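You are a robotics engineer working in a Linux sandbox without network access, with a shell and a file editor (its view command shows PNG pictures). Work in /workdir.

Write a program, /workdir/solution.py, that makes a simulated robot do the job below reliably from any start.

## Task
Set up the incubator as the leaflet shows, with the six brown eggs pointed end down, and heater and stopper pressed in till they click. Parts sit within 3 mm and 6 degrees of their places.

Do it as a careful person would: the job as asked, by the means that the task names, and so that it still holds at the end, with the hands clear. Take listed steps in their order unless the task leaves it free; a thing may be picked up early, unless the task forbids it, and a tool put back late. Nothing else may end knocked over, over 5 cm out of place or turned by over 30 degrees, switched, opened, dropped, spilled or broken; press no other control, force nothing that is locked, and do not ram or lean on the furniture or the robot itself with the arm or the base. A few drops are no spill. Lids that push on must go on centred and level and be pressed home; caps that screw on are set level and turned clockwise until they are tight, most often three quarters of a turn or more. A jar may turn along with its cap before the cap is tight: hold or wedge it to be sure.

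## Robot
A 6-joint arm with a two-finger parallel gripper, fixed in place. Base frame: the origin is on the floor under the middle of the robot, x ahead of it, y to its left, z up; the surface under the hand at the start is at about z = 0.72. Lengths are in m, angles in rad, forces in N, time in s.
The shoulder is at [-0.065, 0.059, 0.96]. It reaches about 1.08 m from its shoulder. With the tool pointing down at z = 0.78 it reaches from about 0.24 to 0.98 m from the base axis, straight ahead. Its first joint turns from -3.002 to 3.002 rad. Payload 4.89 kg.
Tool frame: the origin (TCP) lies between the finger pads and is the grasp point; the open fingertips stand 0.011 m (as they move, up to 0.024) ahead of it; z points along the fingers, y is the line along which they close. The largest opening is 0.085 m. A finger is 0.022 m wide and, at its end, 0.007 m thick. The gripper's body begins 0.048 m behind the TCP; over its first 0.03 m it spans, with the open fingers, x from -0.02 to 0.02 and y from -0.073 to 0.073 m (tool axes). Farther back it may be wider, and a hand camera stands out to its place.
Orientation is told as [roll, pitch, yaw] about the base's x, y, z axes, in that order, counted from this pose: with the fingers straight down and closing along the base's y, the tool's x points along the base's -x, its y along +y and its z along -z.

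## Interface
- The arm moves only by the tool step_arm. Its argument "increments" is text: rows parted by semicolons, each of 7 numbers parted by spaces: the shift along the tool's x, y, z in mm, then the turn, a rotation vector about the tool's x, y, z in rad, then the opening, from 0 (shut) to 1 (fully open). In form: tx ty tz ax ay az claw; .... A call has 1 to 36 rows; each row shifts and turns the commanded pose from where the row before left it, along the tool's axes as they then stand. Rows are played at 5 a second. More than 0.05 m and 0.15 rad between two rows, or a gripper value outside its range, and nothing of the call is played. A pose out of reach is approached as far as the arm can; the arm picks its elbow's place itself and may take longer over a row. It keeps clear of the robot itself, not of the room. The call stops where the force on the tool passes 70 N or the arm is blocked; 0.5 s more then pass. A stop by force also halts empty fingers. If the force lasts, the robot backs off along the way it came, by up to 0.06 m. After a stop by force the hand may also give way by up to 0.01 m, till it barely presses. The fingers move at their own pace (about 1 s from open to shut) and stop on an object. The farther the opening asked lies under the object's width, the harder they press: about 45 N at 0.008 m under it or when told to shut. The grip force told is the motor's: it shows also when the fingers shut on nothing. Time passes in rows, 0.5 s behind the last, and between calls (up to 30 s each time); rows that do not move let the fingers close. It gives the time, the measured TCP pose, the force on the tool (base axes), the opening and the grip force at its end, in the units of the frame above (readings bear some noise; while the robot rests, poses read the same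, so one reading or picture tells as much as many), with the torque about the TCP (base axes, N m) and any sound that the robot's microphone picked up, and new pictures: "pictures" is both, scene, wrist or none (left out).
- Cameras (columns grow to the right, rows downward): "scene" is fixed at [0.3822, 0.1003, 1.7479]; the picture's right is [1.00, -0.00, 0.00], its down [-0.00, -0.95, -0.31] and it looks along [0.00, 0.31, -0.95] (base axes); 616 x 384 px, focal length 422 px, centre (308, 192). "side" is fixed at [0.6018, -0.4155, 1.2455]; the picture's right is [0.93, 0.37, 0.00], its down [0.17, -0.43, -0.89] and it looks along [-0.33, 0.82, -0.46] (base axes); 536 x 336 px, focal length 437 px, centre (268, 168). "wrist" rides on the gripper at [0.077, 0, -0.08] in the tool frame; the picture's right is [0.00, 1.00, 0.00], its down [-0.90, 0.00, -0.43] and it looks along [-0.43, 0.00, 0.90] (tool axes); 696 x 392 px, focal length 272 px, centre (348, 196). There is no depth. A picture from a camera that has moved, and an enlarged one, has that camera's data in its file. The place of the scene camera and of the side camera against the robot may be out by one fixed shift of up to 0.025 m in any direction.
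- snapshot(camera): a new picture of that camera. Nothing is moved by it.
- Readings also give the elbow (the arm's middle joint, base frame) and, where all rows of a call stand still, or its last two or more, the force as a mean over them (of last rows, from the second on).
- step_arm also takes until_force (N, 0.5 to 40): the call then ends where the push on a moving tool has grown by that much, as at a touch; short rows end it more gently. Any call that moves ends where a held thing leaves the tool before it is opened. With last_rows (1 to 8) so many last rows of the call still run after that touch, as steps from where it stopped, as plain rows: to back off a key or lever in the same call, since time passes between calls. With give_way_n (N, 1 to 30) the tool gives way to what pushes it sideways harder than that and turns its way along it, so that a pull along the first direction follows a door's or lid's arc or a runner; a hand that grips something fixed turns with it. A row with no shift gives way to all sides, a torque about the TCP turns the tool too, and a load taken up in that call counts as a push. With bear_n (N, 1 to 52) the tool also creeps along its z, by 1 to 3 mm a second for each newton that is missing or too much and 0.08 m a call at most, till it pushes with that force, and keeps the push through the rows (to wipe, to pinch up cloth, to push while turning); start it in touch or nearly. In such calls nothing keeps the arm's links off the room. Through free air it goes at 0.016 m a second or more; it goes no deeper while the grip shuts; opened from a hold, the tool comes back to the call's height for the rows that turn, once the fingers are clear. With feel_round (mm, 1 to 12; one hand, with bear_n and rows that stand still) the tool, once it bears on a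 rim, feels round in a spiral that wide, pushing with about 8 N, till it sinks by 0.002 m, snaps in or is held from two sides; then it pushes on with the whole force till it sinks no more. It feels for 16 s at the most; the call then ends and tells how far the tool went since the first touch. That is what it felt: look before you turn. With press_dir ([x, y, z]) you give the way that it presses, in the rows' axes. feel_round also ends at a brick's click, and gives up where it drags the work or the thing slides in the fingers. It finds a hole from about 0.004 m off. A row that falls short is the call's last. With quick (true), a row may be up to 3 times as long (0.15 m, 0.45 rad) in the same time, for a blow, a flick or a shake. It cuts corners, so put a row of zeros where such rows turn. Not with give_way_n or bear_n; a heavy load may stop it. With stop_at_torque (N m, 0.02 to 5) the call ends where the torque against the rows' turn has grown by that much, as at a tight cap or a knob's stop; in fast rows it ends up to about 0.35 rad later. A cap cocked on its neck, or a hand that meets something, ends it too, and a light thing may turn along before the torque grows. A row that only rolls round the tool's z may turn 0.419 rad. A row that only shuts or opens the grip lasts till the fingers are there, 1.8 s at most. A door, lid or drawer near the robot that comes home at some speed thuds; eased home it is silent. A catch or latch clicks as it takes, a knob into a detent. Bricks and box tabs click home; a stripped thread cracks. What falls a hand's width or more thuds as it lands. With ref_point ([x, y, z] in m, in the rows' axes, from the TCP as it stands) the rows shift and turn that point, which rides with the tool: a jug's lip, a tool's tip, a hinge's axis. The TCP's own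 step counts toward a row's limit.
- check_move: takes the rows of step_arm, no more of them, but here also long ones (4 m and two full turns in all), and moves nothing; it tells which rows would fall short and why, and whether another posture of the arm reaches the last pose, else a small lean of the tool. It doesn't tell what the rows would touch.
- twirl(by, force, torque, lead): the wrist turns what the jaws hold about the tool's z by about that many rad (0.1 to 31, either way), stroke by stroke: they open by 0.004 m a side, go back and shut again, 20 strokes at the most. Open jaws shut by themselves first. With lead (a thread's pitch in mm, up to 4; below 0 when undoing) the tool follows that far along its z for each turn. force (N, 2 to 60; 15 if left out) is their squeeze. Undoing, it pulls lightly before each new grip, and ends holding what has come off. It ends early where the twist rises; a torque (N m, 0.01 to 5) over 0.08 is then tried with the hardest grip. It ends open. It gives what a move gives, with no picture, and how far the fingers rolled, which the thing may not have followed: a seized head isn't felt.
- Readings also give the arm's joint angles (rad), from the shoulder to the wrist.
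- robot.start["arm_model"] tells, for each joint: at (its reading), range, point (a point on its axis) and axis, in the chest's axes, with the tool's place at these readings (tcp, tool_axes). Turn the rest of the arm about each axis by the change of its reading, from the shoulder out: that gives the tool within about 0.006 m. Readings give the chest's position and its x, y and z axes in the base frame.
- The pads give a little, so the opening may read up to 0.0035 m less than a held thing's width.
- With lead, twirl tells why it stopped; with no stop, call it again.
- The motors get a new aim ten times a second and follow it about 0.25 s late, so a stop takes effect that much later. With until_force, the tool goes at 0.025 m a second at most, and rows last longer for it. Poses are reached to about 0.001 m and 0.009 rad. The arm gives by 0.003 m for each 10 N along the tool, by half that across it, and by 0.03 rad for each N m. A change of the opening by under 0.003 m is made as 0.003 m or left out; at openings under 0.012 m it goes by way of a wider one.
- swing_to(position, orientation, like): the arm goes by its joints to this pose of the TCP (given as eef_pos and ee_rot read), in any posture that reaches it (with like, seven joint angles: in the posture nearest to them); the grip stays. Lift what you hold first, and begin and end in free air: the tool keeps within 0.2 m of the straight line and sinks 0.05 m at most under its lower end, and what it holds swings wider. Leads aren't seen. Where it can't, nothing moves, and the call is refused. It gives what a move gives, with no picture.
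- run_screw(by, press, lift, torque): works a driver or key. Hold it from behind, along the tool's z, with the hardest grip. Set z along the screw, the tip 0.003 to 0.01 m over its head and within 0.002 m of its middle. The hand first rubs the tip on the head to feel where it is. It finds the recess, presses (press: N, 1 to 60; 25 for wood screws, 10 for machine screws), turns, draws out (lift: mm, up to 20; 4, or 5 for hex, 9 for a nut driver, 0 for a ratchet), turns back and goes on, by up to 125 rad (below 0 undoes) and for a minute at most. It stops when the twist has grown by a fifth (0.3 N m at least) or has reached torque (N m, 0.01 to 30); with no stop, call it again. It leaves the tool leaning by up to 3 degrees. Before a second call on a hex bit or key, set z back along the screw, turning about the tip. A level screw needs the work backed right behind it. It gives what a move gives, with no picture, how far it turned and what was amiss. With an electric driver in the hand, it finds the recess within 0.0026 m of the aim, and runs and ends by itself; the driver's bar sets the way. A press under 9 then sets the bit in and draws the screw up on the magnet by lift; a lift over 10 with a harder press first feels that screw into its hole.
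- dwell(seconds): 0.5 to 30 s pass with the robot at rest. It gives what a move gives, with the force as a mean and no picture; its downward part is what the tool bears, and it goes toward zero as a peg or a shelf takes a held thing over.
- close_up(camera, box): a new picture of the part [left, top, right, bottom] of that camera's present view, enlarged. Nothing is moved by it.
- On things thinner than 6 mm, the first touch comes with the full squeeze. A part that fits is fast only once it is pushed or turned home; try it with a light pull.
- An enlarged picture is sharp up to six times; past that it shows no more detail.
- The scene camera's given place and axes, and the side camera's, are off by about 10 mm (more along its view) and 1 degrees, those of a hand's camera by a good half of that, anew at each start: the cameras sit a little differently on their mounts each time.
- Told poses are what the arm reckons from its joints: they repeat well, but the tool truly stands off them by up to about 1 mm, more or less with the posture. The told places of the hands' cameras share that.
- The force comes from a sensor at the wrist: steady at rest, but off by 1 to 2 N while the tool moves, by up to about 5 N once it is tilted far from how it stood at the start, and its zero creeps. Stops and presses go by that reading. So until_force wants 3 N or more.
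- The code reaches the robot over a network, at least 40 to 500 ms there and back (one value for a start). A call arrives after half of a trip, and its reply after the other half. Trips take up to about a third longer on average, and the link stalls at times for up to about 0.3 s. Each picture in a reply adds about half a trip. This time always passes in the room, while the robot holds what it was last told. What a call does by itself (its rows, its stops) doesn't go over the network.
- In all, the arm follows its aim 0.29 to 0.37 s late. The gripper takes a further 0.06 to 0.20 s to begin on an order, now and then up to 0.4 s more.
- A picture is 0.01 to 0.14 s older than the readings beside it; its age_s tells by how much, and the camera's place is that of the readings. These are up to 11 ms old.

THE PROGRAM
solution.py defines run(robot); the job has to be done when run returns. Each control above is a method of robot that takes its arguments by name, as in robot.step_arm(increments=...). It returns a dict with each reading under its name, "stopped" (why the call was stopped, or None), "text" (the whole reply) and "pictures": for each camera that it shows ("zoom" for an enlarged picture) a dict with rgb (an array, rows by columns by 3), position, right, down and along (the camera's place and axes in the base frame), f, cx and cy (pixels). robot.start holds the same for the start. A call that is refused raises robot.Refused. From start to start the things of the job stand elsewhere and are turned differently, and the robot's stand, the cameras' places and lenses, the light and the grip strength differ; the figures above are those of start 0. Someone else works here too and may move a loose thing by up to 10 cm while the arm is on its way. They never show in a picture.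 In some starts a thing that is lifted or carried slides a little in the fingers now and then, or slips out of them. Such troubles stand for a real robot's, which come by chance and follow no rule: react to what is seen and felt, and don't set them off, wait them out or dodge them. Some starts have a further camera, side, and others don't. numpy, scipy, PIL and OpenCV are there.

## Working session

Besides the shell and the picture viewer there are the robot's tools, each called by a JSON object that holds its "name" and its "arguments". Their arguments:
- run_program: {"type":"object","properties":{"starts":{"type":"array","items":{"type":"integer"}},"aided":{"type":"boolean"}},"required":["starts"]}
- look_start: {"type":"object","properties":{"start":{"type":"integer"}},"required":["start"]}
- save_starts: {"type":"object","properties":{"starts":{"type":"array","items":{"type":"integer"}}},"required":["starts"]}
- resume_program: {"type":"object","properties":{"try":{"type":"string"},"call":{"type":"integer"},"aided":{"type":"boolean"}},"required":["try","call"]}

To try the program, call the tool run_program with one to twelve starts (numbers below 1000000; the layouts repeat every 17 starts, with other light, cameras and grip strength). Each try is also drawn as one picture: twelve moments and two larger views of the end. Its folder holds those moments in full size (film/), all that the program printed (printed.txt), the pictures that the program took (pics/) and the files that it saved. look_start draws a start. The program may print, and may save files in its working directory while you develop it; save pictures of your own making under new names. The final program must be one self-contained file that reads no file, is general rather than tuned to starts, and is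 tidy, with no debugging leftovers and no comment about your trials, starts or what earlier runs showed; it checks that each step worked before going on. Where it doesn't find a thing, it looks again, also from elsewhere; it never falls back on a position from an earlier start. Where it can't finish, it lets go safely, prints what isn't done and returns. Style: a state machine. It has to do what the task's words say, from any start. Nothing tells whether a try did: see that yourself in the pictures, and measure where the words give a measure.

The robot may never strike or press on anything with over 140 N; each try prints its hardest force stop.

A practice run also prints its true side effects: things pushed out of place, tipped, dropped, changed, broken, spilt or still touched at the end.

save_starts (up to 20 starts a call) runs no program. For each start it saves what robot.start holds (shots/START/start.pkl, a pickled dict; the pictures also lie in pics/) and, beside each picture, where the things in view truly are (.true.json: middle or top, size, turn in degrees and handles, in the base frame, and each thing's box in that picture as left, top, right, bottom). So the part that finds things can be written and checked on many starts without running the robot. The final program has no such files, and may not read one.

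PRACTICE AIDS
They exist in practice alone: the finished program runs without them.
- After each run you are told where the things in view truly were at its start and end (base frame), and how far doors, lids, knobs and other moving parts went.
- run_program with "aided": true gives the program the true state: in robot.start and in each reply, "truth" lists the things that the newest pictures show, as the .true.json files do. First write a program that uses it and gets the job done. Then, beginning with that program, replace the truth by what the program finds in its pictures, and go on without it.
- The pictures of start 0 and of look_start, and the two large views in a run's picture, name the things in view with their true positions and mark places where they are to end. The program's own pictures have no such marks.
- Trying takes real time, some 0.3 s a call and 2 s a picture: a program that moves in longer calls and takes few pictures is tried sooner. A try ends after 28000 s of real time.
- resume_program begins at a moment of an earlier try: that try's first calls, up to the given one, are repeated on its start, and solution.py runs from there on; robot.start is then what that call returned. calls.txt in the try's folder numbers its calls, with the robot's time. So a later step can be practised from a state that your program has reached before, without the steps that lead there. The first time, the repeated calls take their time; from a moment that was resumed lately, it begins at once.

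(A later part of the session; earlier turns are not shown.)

{"name": "run_program", "arguments": {"starts": [0,1], "aided": true}}

```text
start 0: the program ran to its end; ended at 751 s after 480 calls; force stops 0; side effects: none; picture: runs/019_start0/film.png
truly, at the start (base frame, m): incubator base middle [0.38, 0.448, 0.744], turned -45.0 degrees; blue water pot middle [0.257, 0.331, 0.73], turned 159.0 degrees; blue water pot middle [0.469, 0.581, 0.73], turned -123.0 degrees; stem thermometer middle [0.159, 0.398, 0.737], turned 11.0 degrees; brown egg middle [0.34, 0.208, 0.747], turned 118.0 degrees; brown egg middle [0.449, 0.302, 0.755], turned -45.0 degrees; clear dome middle [0.283, 0.665, 0.77], turned -45.0 degrees; brown egg middle [0.496, 0.255, 0.755], turned -45.0 degrees; brown egg middle [0.519, 0.09, 0.747], turned 28.0 degrees; white egg carrier middle [0.604, 0.358, 0.74], turned -46.0 degrees; brown egg middle [0.542, 0.209, 0.755], turned -45.0 degrees; black drive shaft middle [0.25, 0.48, 0.761], turned -45.0 degrees; brown egg middle [0.449, 0.209, 0.755], turned -45.0 degrees; yellow heater middle [0.1, 0.493, 0.739], turned -11.0 degrees; blue filler stopper middle [0.318, 0.266, 0.73], turned -126.0 degrees; incubator parts board middle [0.17, 0.52, 0.743], turned -45.0 degrees
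truly, at the end (base frame, m): incubator base middle [0.38, 0.448, 0.744], turned -45.0 degrees; blue water pot middle [0.36, 0.496, 0.742], turned -45.0 degrees; blue water pot middle [0.428, 0.428, 0.742], turned 135.0 degrees; stem thermometer middle [0.395, 0.461, 0.857], turned -43.0 degrees; brown egg middle [0.438, 0.42, 0.788], turned 120.0 degrees; brown egg middle [0.381, 0.403, 0.788], turned -20.0 degrees; clear dome middle [0.395, 0.461, 0.807], turned -64.0 degrees; brown egg middle [0.351, 0.502, 0.788], turned -49.0 degrees; brown egg middle [0.452, 0.479, 0.788], turned 147.0 degrees; white egg carrier middle [0.395, 0.462, 0.776], turned -43.0 degrees; brown egg middle [0.409, 0.52, 0.788], turned -5.0 degrees; black drive shaft middle [0.394, 0.462, 0.771], turned -44.0 degrees; brown egg middle [0.337, 0.445, 0.788], turned 46.0 degrees; yellow heater middle [0.395, 0.461, 0.863], turned -26.0 degrees; blue filler stopper middle [0.329, 0.354, 0.771], turned -100.0 degrees; incubator parts board middle [0.17, 0.52, 0.743], turned -45.0 degrees
water pot sits [-0.2  0.3  0.2] off, tilt 0.0 yaw 0.3, support 0.88
water pot sits [-0.2 -0.4  0.5] off, tilt 0.0 yaw -0.1, support 0.87
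the drive shaft has slid 3 mm in the fingers
drive shaft sits [ 0.4 -0.3 -0.1] off, tilt 0.0 yaw -0.4, support 0.89
egg carrier sits [0.2 0.1 0.7] off, tilt 0.0 yaw 0.0, support 0.93
egg sits [-0.2  0.1  0. ] off, tilt 0.1 yaw 0.8, support 1.00
grasp: a move ended early (lost)
grasp: a move ended early (lost)
egg sits [-0.2  0.  -0.6] off, tilt 0.0 yaw 3.3, support 1.00
grasp: a move ended early (lost)
egg sits [0.2 0.2 0.5] off, tilt 0.0 yaw -0.2, support 0.99
egg sits [ 0.4 -0.5 -0.6] off, tilt 0.0 yaw 0.8, support 1.00
egg sits [ 0.5  0.  -0.4] off, tilt 0.0 yaw 0.9, support 0.98
egg sits [ 0.4  0.7 -0.3] off, tilt 0.0 yaw 1.3, support 0.99
carry: a move ended early (lost)
dome sits [ 0.2  0.2 -0.4] off, tilt 0.0 yaw -0.6, support 0.87
heater sits [0.  0.2 1.5] off, tilt 0.0 yaw -0.6, support 0.97
heater sits [-0.2  0.1  0.5] off, tilt 0.0 yaw 1.0, support 0.98
the thermometer has slid 5 mm in the fingers
thermometer sits [ 0.3  0.1 -0.5] off, tilt 0.0 yaw -0.5, support 0.99
thermometer sits [ 0.2  0.5 -0.8] off, tilt 0.0 yaw -5.2, support 1.00
stopper sits [0.  0.2 1.1] off, tilt 0.0 yaw -0.2, support 0.96
stopper sits [-0.   0.4 -0.4] off, tilt 0.0 yaw 0.7, support 0.99
TRUTH [('base', 0), ('pot', 0), ('pot', 0), ('thermometer', 0), ('egg', 0), ('egg', 0), ('dome', 0), ('egg', 1), ('egg', 0), ('carrier', 0), ('egg', 0), ('shaft', 0), ('egg', 0), ('heater', 0), ('stopper', 0), ('board', 0)]

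start 1: the program ran to its end; ended at 573 s after 404 calls; force stops 0; side effects: none; picture: runs/019_start1/film.png
truly, at the start (base frame, m): incubator base middle [0.556, 0.412, 0.744], turned -45.0 degrees; blue water pot middle [0.43, 0.293, 0.73], turned -177.0 degrees; blue water pot middle [0.496, 0.234, 0.73], turned -46.0 degrees; stem thermometer middle [0.305, 0.543, 0.743], turned -114.0 degrees; brown egg middle [0.512, 0.172, 0.747], turned -41.0 degrees; brown egg middle [0.626, 0.267, 0.755], turned -45.0 degrees; clear dome middle [0.464, 0.654, 0.77], turned 50.0 degrees; brown egg middle [0.672, 0.22, 0.755], turned -45.0 degrees; brown egg middle [0.652, 0.049, 0.747], turned -51.0 degrees; white egg carrier middle [0.802, 0.324, 0.74], turned -51.0 degrees; brown egg middle [0.747, 0.14, 0.747], turned 1.0 degrees; black drive shaft middle [0.426, 0.445, 0.761], turned -45.0 degrees; brown egg middle [0.572, 0.12, 0.74], turned -42.0 degrees; yellow heater middle [0.234, 0.48, 0.736], turned 115.0 degrees; blue filler stopper middle [0.338, 0.362, 0.73], turned 60.0 degrees; wooden egg stand middle [0.649, 0.197, 0.732], turned -45.0 degrees
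truly, at the end (base frame, m): incubator base middle [0.556, 0.412, 0.744], turned -45.0 degrees; blue water pot middle [0.604, 0.392, 0.742], turned 135.0 degrees; blue water pot middle [0.537, 0.46, 0.742], turned -45.0 degrees; stem thermometer middle [0.569, 0.428, 0.857], turned -43.0 degrees; brown egg middle [0.612, 0.383, 0.788], turned 34.0 degrees; brown egg middle [0.628, 0.44, 0.788], turned -17.0 degrees; clear dome middle [0.569, 0.427, 0.807], turned 32.0 degrees; brown egg middle [0.528, 0.468, 0.788], turned 4.0 degrees; brown egg middle [0.586, 0.483, 0.788], turned -54.0 degrees; white egg carrier middle [0.57, 0.426, 0.776], turned -46.0 degrees; brown egg middle [0.554, 0.368, 0.788], turned 22.0 degrees; black drive shaft middle [0.57, 0.426, 0.771], turned -45.0 degrees; brown egg middle [0.512, 0.411, 0.788], turned 119.0 degrees; yellow heater middle [0.569, 0.427, 0.863], turned 95.0 degrees; blue filler stopper middle [0.506, 0.319, 0.771], turned 75.0 degrees; incubator parts board middle [0.346, 0.485, 0.743], turned -45.0 degrees
water pot sits [0.2 0.3 0.5] off, tilt 0.0 yaw 0.5, support 0.96
water pot sits [0.5 0.4 0.3] off, tilt 0.0 yaw -0.1, support 0.92
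the drive shaft has slid 3 mm in the fingers
drive shaft sits [ 0.1 -0.1  0. ] off, tilt 0.0 yaw 0.6, support 0.94
egg carrier sits [-0.2 -0.6  0.8] off, tilt 0.0 yaw -0.2, support 0.92
the egg has slid 3 mm in the fingers
egg sits [-0.1  0.2  0.3] off, tilt 0.3 yaw -3.9, support 0.98
egg sits [-0.2 -0.3 -0.5] off, tilt 0.0 yaw -0.5, support 1.00
egg sits [-0.1 -0.3 -0.9] off, tilt 0.0 yaw 3.7, support 1.00
egg sits [-0.2 -0.  -0.9] off, tilt 0.0 yaw 3.8, support 1.00
egg sits [-0.3  0.2  0.1] off, tilt 0.0 yaw -4.3, support 1.00
egg sits [ 0.2 -0.1 -0.4] off, tilt 0.0 yaw 1.0, support 1.00
dome sits [-0.   0.6 -0.5] off, tilt 0.0 yaw 0.2, support 0.87
heater sits [-0.5  0.4  1.7] off, tilt 0.0 yaw -0.4, support 0.94
heater sits [-0.6  0.7  0.7] off, tilt 0.0 yaw -4.5, support 0.99
thermometer sits [-0.2 -0.2 -0.2] off, tilt 0.0 yaw 1.4, support 0.96
thermometer sits [-0.1  0.1 -0.8] off, tilt 0.0 yaw 3.1, support 0.91
thermometer sits [ 0.1  0.7 -0.9] off, tilt 0.0 yaw -1.2, support 1.00
thermometer sits [-0.   0.5 -1.1] off, tilt 0.0 yaw -4.8, support 0.98
stopper sits [ 0.2 -0.1  1. ] off, tilt 0.0 yaw -5.2, support 0.98
stopper sits [ 0.2  0.  -0.4] off, tilt 0.0 yaw -2.2, support 0.99
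TRUTH [('base', 0), ('pot', 0), ('pot', 0), ('thermometer', 0), ('egg', 0), ('egg', 0), ('dome', 0), ('egg', 0), ('egg', 0), ('carrier', 0), ('egg', 1), ('shaft', 0), ('egg', 1), ('heater', 0), ('stopper', 0), ('board', 0)]
```

```bash
cd /workdir; grep -n -B3 -A9 "ended early" runs/019_start0/log.txt | grep -v "CHOOSE\|^--" | cut -c1-330 | head -60; grep -h "load#" runs/019_start[01]/log.txt | awk '$NF>1.5' ; grep -h -A12 "^PRESS" runs/019_start0/log.txt | grep call | cut -c1-200
```

```text
109-   fit#163 egg sup 1.00 seen 1.00 at [449.01 302.2  756.22] moved [-0.38  0.25  0.39] tilt 0.0 turned [-0.    0.   -1.39]
110-   call139 t213 {'until_force': 5} pos [449.1 301.7 767.5] F [-0.1, -0.8, 0.9] w56.2/0 
111-   call142 t217 {} pos [448.9 301.6 797.3] F [-0.3, 0.0, 0.8] w38.5/0 stopped in row 6: the held thing left the tool; the commanded pose is now the measured one
112:  >> grasp: a move ended early (lost)
113-RECOVER call142 t217 egg w38.5/0 
114-SURVEY call144 t221 egg w56.5/0 
116-INSPECT call152 t232 egg w85.3/0 
117-   fit#191 egg sup 1.00 seen 1.00 at [449.56 301.84 755.69] moved [0.1  0.35 0.08] tilt 0.0 turned [-0.    0.   -0.56]
118-GRASP call155 t242 egg w85.3/0 lean0 o56 g41.6/6
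119-   fit#192 egg sup 1.00 seen 1.00 at [449.47 302.07 756.13] moved [-0.09  0.24  0.45] tilt 0.0 turned [-0.    0.    2.17]
120-   fit#193 egg sup 1.00 seen 1.00 at [449.09 302.32 756.69] moved [-0.38  0.25  0.56] tilt 0.0 turned [-0.    0.   -2.32]
121-   call159 t249 {'until_force': 5} pos [450.4 302.5 775.6] F [-0.7, -0.6, 1.1] w56.5/0 
122-   call163 t255 {} pos [449.2 301.7 804.3] F [0.1, -0.4, 0.3] w37.4/0 stopped in row 6: the held thing left the tool; the commanded pose is now the measured one
123:  >> grasp: a move ended early (lost)
124-RECOVER call163 t255 egg w37.4/0 
125-SURVEY call165 t259 egg w56.9/0 
127-INSPECT call173 t270 egg w85.3/0 
128-   fit#221 egg sup 1.00 seen 1.00 at [450.09 305.28 761.49] moved [0.54 1.21 6.98] tilt 8.5 turned [ 2.57 -8.13  0.77]
129-GRASP call176 t280 egg w85.3/0 lean0 o56 g41.6/12
130-   fit#222 egg sup 1.00 seen 0.95 at [449.61 304.31 756.04] moved [-0.47 -0.97 -5.44] tilt 19.8 turned [-19.84  -0.48   0.04]
131-   fit#223 egg sup 0.98 seen 0.86 at [449.47 304.42 756.11] moved [-0.14  0.11  0.06] tilt 19.8 turned [-0.    0.   -0.99]
132-   call180 t288 {'until_force': 5} pos [449.3 308.5 768.4] F [-2.3, -0.4, 2.5] w56.5/0 
154-   fit#236 egg sup 1.00 seen 1.00 at [496.36 252.19 756.24] moved [-0.33  0.16  0.23] tilt 0.0 turned [ 0.    0.   -1.35]
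155-   call202 t322 {'until_force': 5} pos [497.4 252.  774.2] F [-0.5, -0.2, 1.0] w56.2/0 
156-   call206 t328 {} pos [496.4 252.1 804.4] F [-0.5, 0.0, -0.3] w38.5/0 stopped in row 6: the held thing left the tool; the commanded pose is now the measured one
157:  >> grasp: a move ended early (lost)
158-RECOVER call206 t328 egg w38.5/0 
159-SURVEY call208 t332 egg w56.5/0 
161-INSPECT call216 t343 egg w85.3/0 
162-   fit#264 egg sup 1.00 seen 1.00 at [340.5  208.13 747.57] moved [ 0.11  0.18 -0.74] tilt 0.0 turned [-0.   -0.   -0.36]
163-GRASP call219 t353 egg w85.3/0 lean-10 o56 g41.6/12
164-   fit#265 egg sup 1.00 seen 1.00 at [340.5  208.32 748.26] moved [-0.    0.18  0.7 ] tilt 0.0 turned [-0.   -0.   -3.78]
165-   fit#266 egg sup 1.00 seen 1.00 at [340.62 208.53 748.01] moved [ 0.12  0.21 -0.25] tilt 0.0 turned [-0.   -0.    0.17]
166-   call223 t361 {'until_force': 5} pos [342.7 209.4 760.4] F [-1.5, -0.2, 0.7] w56.5/0 
258-   call313 t493 {'until_force': 5} pos [283.1 665.1 827.9] F [-1.3, -0.6, 1.9] w66.2/0 
259-CARRY call316 t498 dome w51.1/36 
260-   call318 t500 {} pos [308.5 618.  947.5] F [-0.6, 0.3, 1.3] w42.8/0 stopped in row 4: the held thing left the tool; the commanded pose is now the measured one
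261:  >> carry: a move ended early (lost)
262-RECOVER call318 t500 dome w42.8/0 
263-SURVEY call320 t504 dome w65.9/0 
265-INSPECT call328 t516 dome w85.0/0 
266-   fit#338 dome sup 0.96 seen 1.00 at [258.24 694.86 770.3 ] moved [-0.13  0.35  0.82] tilt 0.0 turned [-0.  -0.   1.6]
267-GRASP call331 t526 dome w85.0/0 lean0 o66 g52.4/6.5
268-   fit#339 dome sup 0.97 seen 0.97 at [258.31 694.76 770.19] moved [ 0.06 -0.1  -0.11] tilt 0.0 turned [-0.   -0.01 -1.01]
269-   fit#340 dome sup 0.96 seen 0.93 at [258.37 694.66 770.09] moved [ 0.06 -0.1  -0.1 ] tilt 0.0 turned [-0.   -0.   -0.48]
270-   call335 t532 {'until_force': 5} pos [258.4 694.9 827. ] F [-0.2, 0.2, 1.7] w65.9/0 
   load#133 [0.53 [-0.    0.35  0.18] 0.0] [0.71 [-2.16  0.29  1.37] -1.4] slide 3.4
   load#372 [0.61 [-0.05  0.3   0.03] -0.0] [0.85 [-0.19  0.19  3.69] 1.9] slide 4.8
   load#132 [0.55 [-0.    0.28  0.18] 0.0] [0.79 [-2.25  0.22  1.41] -1.1] slide 3.3
   load#150 [0.83 [-0.29  0.83 -0.34] -0.0] [0.94 [-1.4   0.69  0.6 ] 2.3] slide 2.7
PRESS call374 t586 heater w85.3/0 
   call378 t594 {'until_force': 4} pos [394.3 461.7 904.8] F [-1.0, 0.3, 2.3] w0.0/37 stopped in row 8: F
   call379 t596 {'bear_n': 12} pos [394.3 462.  904.6] F [-3.1, -1.5, 13.6] w0.0/35 
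   call380 t599 {'bear_n': 20} pos [394.4 462.  904.5] F [-4.2, -1.7, 20.3] w0.0/35 
   call381 t601 {'bear_n': 28} pos [394.  461.5 903.5] F [-7.6, -4.3, 27.7] w0.0/35 heard: snap
VERIFY call383 t604 heater w0.0/36 
CHOOSE call387 t607 heater w85.3/0 
PRESS call465 t726 stopper w85.3/0 
   call469 t735 {'until_force': 4} pos [329.5 354.  806.5] F [-0.7, -0.3, 2.3] w0.0/35 stopped in row 8: F
   call470 t737 {'bear_n': 12} pos [329.8 354.5 806.3] F [-2.6, -0.9, 12.6] w0.0/35 
   call471 t740 {'bear_n': 20} pos [329.9 354.5 806. ] F [-4.2, -2.0, 20.6] w0.0/35 
   call472 t742 {'bear_n': 28} pos [329.2 354.1 805. ] F [-5.4, -2.8, 26.5] w0.0/35 heard: snap
VERIFY call474 t745 stopper w0.0/36 
CHOOSE call478 t749 stopper w85.0/0 
FINISH call478 t749 stopper w85.0/0 
```

```bash
cd /workdir && ls -la . src dev runs | head -100 && wc -l src/*.py && cat mk.sh && cat dev/hook.py
```

```text
.:
total 12308
drwxr-xr-x  9 agent agent    4096 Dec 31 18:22 .
drwxr-xr-x 22 root  root     4096 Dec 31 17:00 ..
drwxr-xr-x  2 agent agent    4096 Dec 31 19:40 __pycache__
drwxr-xr-x  2 agent agent    4096 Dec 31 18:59 dev
-rw-r--r--  1 agent agent     458 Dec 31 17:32 lay.py
-rw-r--r--  1 agent agent  353681 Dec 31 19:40 m.png
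-rw-r--r--  1 agent agent 3569168 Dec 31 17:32 m_scene0.png
-rw-r--r--  1 agent agent 2873580 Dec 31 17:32 m_scene1.png
-rw-r--r--  1 agent agent 2803879 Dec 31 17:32 m_side0.png
-rw-r--r--  1 agent agent 2514344 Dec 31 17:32 m_side1.png
-rwxr-xr-x  1 agent agent     179 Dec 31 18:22 mk.sh
-rw-r--r--  1 agent agent  329872 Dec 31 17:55 o.png
-rw-r--r--  1 agent agent     471 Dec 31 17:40 p.pkl
-rw-r--r--  1 agent agent     760 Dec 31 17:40 p0.pkl
drwxr-xr-x  2 agent agent    4096 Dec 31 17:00 pics
drwxr-xr-x 34 agent agent    4096 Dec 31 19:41 runs
drwxr-xr-x 45 agent agent    4096 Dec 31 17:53 shots
-rw-r--r--  1 agent agent   85388 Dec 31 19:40 solution.py
drwxr-xr-x  2 agent agent    4096 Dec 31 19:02 src
drwxr-xr-x  3 agent agent    4096 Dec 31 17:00 start0
-rw-r--r--  1 agent agent    1508 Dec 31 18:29 t.py

dev:
total 4800
drwxr-xr-x 2 agent agent    4096 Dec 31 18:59 .
drwxr-xr-x 9 agent agent    4096 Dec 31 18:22 ..
-rw-r--r-- 1 agent agent   60418 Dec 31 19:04 benches.pkl
-rw-r--r-- 1 agent agent    6208 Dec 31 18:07 cal.pkl
-rw-r--r-- 1 agent agent    1858 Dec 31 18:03 collect.py
-rw-r--r-- 1 agent agent 4766973 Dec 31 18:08 colours.pkl
-rw-r--r-- 1 agent agent    2806 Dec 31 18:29 dims.py
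-rw-r--r-- 1 agent agent    4257 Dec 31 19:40 hook.py
-rw-r--r-- 1 agent agent    5608 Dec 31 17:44 meas.py
-rw-r--r-- 1 agent agent     637 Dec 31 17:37 mont.py
-rw-r--r-- 1 agent agent    2361 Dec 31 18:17 off.py
-rw-r--r-- 1 agent agent    1428 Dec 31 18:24 replay.py
-rw-r--r-- 1 agent agent     640 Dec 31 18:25 shoot.py
-rw-r--r-- 1 agent agent    1655 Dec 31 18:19 t_plan.py
-rw-r--r-- 1 agent agent     986 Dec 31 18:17 t_survey.py
-rw-r--r-- 1 agent agent    1084 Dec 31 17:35 x1.py
-rw-r--r-- 1 agent agent    1199 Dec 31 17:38 x2.py
-rw-r--r-- 1 agent agent    1569 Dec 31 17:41 x3.py
-rw-r--r-- 1 agent agent    1258 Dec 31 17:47 x4.py
-rw-r--r-- 1 agent agent    2651 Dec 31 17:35 xlib.py

runs:
total 136
drwxr-xr-x 34 agent agent 4096 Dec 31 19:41 .
drwxr-xr-x  9 agent agent 4096 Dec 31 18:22 ..
drwxr-xr-x  4 agent agent 4096 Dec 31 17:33 002_start0
drwxr-xr-x  4 agent agent 4096 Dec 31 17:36 004_start0
drwxr-xr-x  4 agent agent 4096 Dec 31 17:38 005_start0
drwxr-xr-x  4 agent agent 4096 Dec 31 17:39 006_start9
drwxr-xr-x  4 agent agent 4096 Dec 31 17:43 007_start0
drwxr-xr-x  4 agent agent 4096 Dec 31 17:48 008_start0
drwxr-xr-x  4 agent agent 4096 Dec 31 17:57 010_start6
drwxr-xr-x  4 agent agent 4096 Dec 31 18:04 011_start0
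drwxr-xr-x  4 agent agent 4096 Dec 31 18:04 011_start1
drwxr-xr-x  4 agent agent 4096 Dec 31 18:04 011_start2
drwxr-xr-x  4 agent agent 4096 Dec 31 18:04 011_start3
drwxr-xr-x  4 agent agent 4096 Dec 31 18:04 011_start4
drwxr-xr-x  4 agent agent 4096 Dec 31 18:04 011_start5
drwxr-xr-x  4 agent agent 4096 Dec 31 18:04 011_start7
drwxr-xr-x  4 agent agent 4096 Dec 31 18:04 011_start8
drwxr-xr-x  4 agent agent 4096 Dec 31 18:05 012_start10
drwxr-xr-x  4 agent agent 4096 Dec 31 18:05 012_start11
drwxr-xr-x  4 agent agent 4096 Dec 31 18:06 012_start12
drwxr-xr-x  4 agent agent 4096 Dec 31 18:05 012_start13
drwxr-xr-x  4 agent agent 4096 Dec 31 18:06 012_start14
drwxr-xr-x  4 agent agent 4096 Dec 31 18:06 012_start15
drwxr-xr-x  4 agent agent 4096 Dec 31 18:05 012_start16
drwxr-xr-x  4 agent agent 4096 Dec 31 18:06 012_start9
drwxr-xr-x  4 agent agent 4096 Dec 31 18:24 013_start15
drwxr-xr-x  4 agent agent 4096 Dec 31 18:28 014_start14
drwxr-xr-x  4 agent agent 4096 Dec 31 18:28 014_start4
drwxr-xr-x  4 agent agent 4096 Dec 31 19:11 015_start15
drwxr-xr-x  4 agent agent 4096 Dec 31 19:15 016_start15
drwxr-xr-x  4 agent agent 4096 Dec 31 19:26 017_start15
drwxr-xr-x  3 agent agent 4096 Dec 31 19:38 018_start15
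drwxr-xr-x  4 agent agent 4096 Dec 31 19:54 019_start0
drwxr-xr-x  4 agent agent 4096 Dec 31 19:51 019_start1

src:
total 104
drwxr-xr-x 2 agent agent  4096 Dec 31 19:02 .
drwxr-xr-x 9 agent agent  4096 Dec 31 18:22 ..
-rw-r--r-- 1 agent agent  5569 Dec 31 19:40 1_geometry.py
-rw-r--r-- 1 agent agent  9640 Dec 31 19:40 2_parts.py
-rw-r--r-- 1 agent agent  8653 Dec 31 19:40 3_hand.py
-rw-r--r-- 1 agent agent 13888 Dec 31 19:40 4_vision.py
-rw-r--r-- 1 agent agent  6325 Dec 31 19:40 5_search.py
-rw-r--r-- 1 agent agent  7475 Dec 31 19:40 6_bench.py
-rw-r--r-- 1 agent agent 11677 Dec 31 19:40 7_planner.py
-rw-r--r-- 1 agent agent 17904 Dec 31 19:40 8_job.py
  160 src/1_geometry.py
  212 src/2_parts.py
  186 src/3_hand.py
  272 src/4_vision.py
  124 src/5_search.py
  142 src/6_bench.py
  230 src/7_planner.py
  408 src/8_job.py
 1734 total
#!/bin/sh
# mk.sh [final]
cd /workdir; cat src/[0-9]*.py > solution.py; [ "$1" = final ] || cat dev/hook.py >> solution.py; python3 -m py_compile solution.py && wc -l solution.py


# ---- dev only
import pickle as _pk, time as _tm, traceback as _tb
np.set_printoptions(precision=2,suppress=True,linewidth=200)
_LOG=[]; _VIEWS={}; _CUR={'state':'','t':0,'n':0,'truth':{}}
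def _say(*a):
    open('log.txt','a').write(' '.join(str(x) for x in a)+'\n')
def _vkey(v):
    if not hasattr(v,'_k'):
        v._k=len(_VIEWS); _VIEWS[v._k]=dict(png=cv2.imencode('.png',v.rgb.astype(np.uint8))[1],f=v.focal,cx=v.centre[0]+.5,cy=v.centre[1]+.5,frame=v.frame)
    _VIEWS[v._k].update(camera=v.camera,hand=[(s.rings,s.blocks,a) for s,a in v.hand]); return v._k
_depth=[0]
def _wrapfit(fn,name):
    def g(part,guess,views,*a,**k):
        _depth[0]+=1
        leeway,reach,others=(a+((),))[:3] if name=='fit' else (None,)+(a+((),))[:2]
        try: f=fn(part,guess,views,*a,**k)
        finally: _depth[0]-=1
        if _depth[0]==0:
            g0=guess[0] if isinstance(guess,list) else guess
            _LOG.append(dict(state=_CUR['state'],part=part.name,guess=guess,views=[_vkey(v) for v in views],leeway=leeway,reach=reach,others=[(s.rings,s.blocks,a) for s,a in others],at=f.at,support=f.support,n=_CUR['n']))
            if _CUR['state'] not in('survey','find_base','calibrate'):
                _say(f'   fit#{len(_LOG)-1} {part.name} sup {f.support:.2f} seen {f.seen:.2f} at',apply(f.at,part.solid.middle),'moved',apply(f.at,part.solid.middle)-apply(g0,part.solid.middle),f'tilt {tilt(f.at):.1f} turned',turn_vector(f.at@inv(g0)))
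        return f
    return g
fit_edges=_wrapfit(fit_edges,"fit"); settle=_wrapfit(settle,"settle")
_follow=Load.follow
def _f(self,view,tool):
    h0=self.held; _depth[0]+=1; seen=[]; g=globals(); bo=g['best_of']
    def spy(x):
        r=bo(x); seen.append(r); return r
    g['best_of']=spy
    try: r=_follow(self,view,tool)
    finally: g['best_of']=bo; _depth[0]-=1
    _LOG.append(dict(state='load',part=self.part.name,guess=tool@h0,views=[_vkey(view)],leeway=None,reach=0,others=[],at=tool@self.held,support=0,n=_CUR['n'],tool=tool))
    m=self.part.solid.middle
    _say(f'   load#{len(_LOG)-1}',*[f'[{f.support:.2f} {apply(inv(tool)@f.at,m)-apply(h0,m)} {turn_vector(inv(tool)@f.at@inv(h0))[1]:.1f}]' for f in seen],f'slide {r:.1f}')
    return r
Load.follow=_f
class _Spy:
    def __init__(s,r): s._r=r; s.start=r.start; s.Refused=r.Refused
    def __getattr__(s,name):
        def call(**k):
            r=getattr(s._r,name)(**k); _CUR['n']+=1
            if 'time' in r: _CUR['t']=r['time']
            if r.get('truth'): _CUR['truth']=r['truth']
            if name!='step_arm' and r.get('heard'): _say('   heard',name,r['heard'])
            if name=='step_arm':
                odd=[l for l in r['text'].split('\n') if not l.startswith(('time','eef_pos','ee_rot','force:','wrist_torque','gripper_width','finger_force','joint angles','elbow','chest','mean force','joints allow'))]
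                opts={a:b for a,b in k.items() if a!='increments'}
                if r['stopped'] or opts or any(w in r['text'] for w in('heard','reach')): _say(f"   call{_CUR['n']} t{r['time']:.0f}",opts,'pos',1000*np.array(r['eef_pos']),'F',r['force'],f"w{1000*r['gripper_width']:.1f}/{r['finger_force']:.0f}",'|'.join(odd).replace('the force on the tool changed by as much as was asked; the commanded pose now lies on the row\'s line, as far along as the tool got','F')[:400])
            return r
        return call
def _states():
    for st in State:
        n=st.name.lower()
        if hasattr(Job,n):
            def mk(fn,n):
                def g(self):
                    _CUR['state']=n; _say(f"{n.upper()} call{_CUR['n']} t{_CUR['t']:.0f}",self.thing.part.name if self.thing else '',f'w{self.hand.opening:.1f}/{self.hand.squeeze:.0f}',(f'lean{self.hold.lean} o{self.hold.opening} g{self.hold.grip.width}/{self.hold.grip.depth}' if n=='grasp' else ''))
                    return fn(self)
                return g
            setattr(Job,n,mk(getattr(Job,n),n))
_states(); _run=run; _print=print
def print(*a): _print(*a); _say('  >>',*a)
def run(robot):
    try: _run(_Spy(robot))
    except Exception: print(_tb.format_exc())
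    finally:
        if _CUR['truth']: print('TRUTH',[(t['name'].split()[-1],t.get('tilt')) for t in _CUR['truth']])
        _pk.dump((_LOG,_VIEWS),open('fits.pkl','wb'))
```

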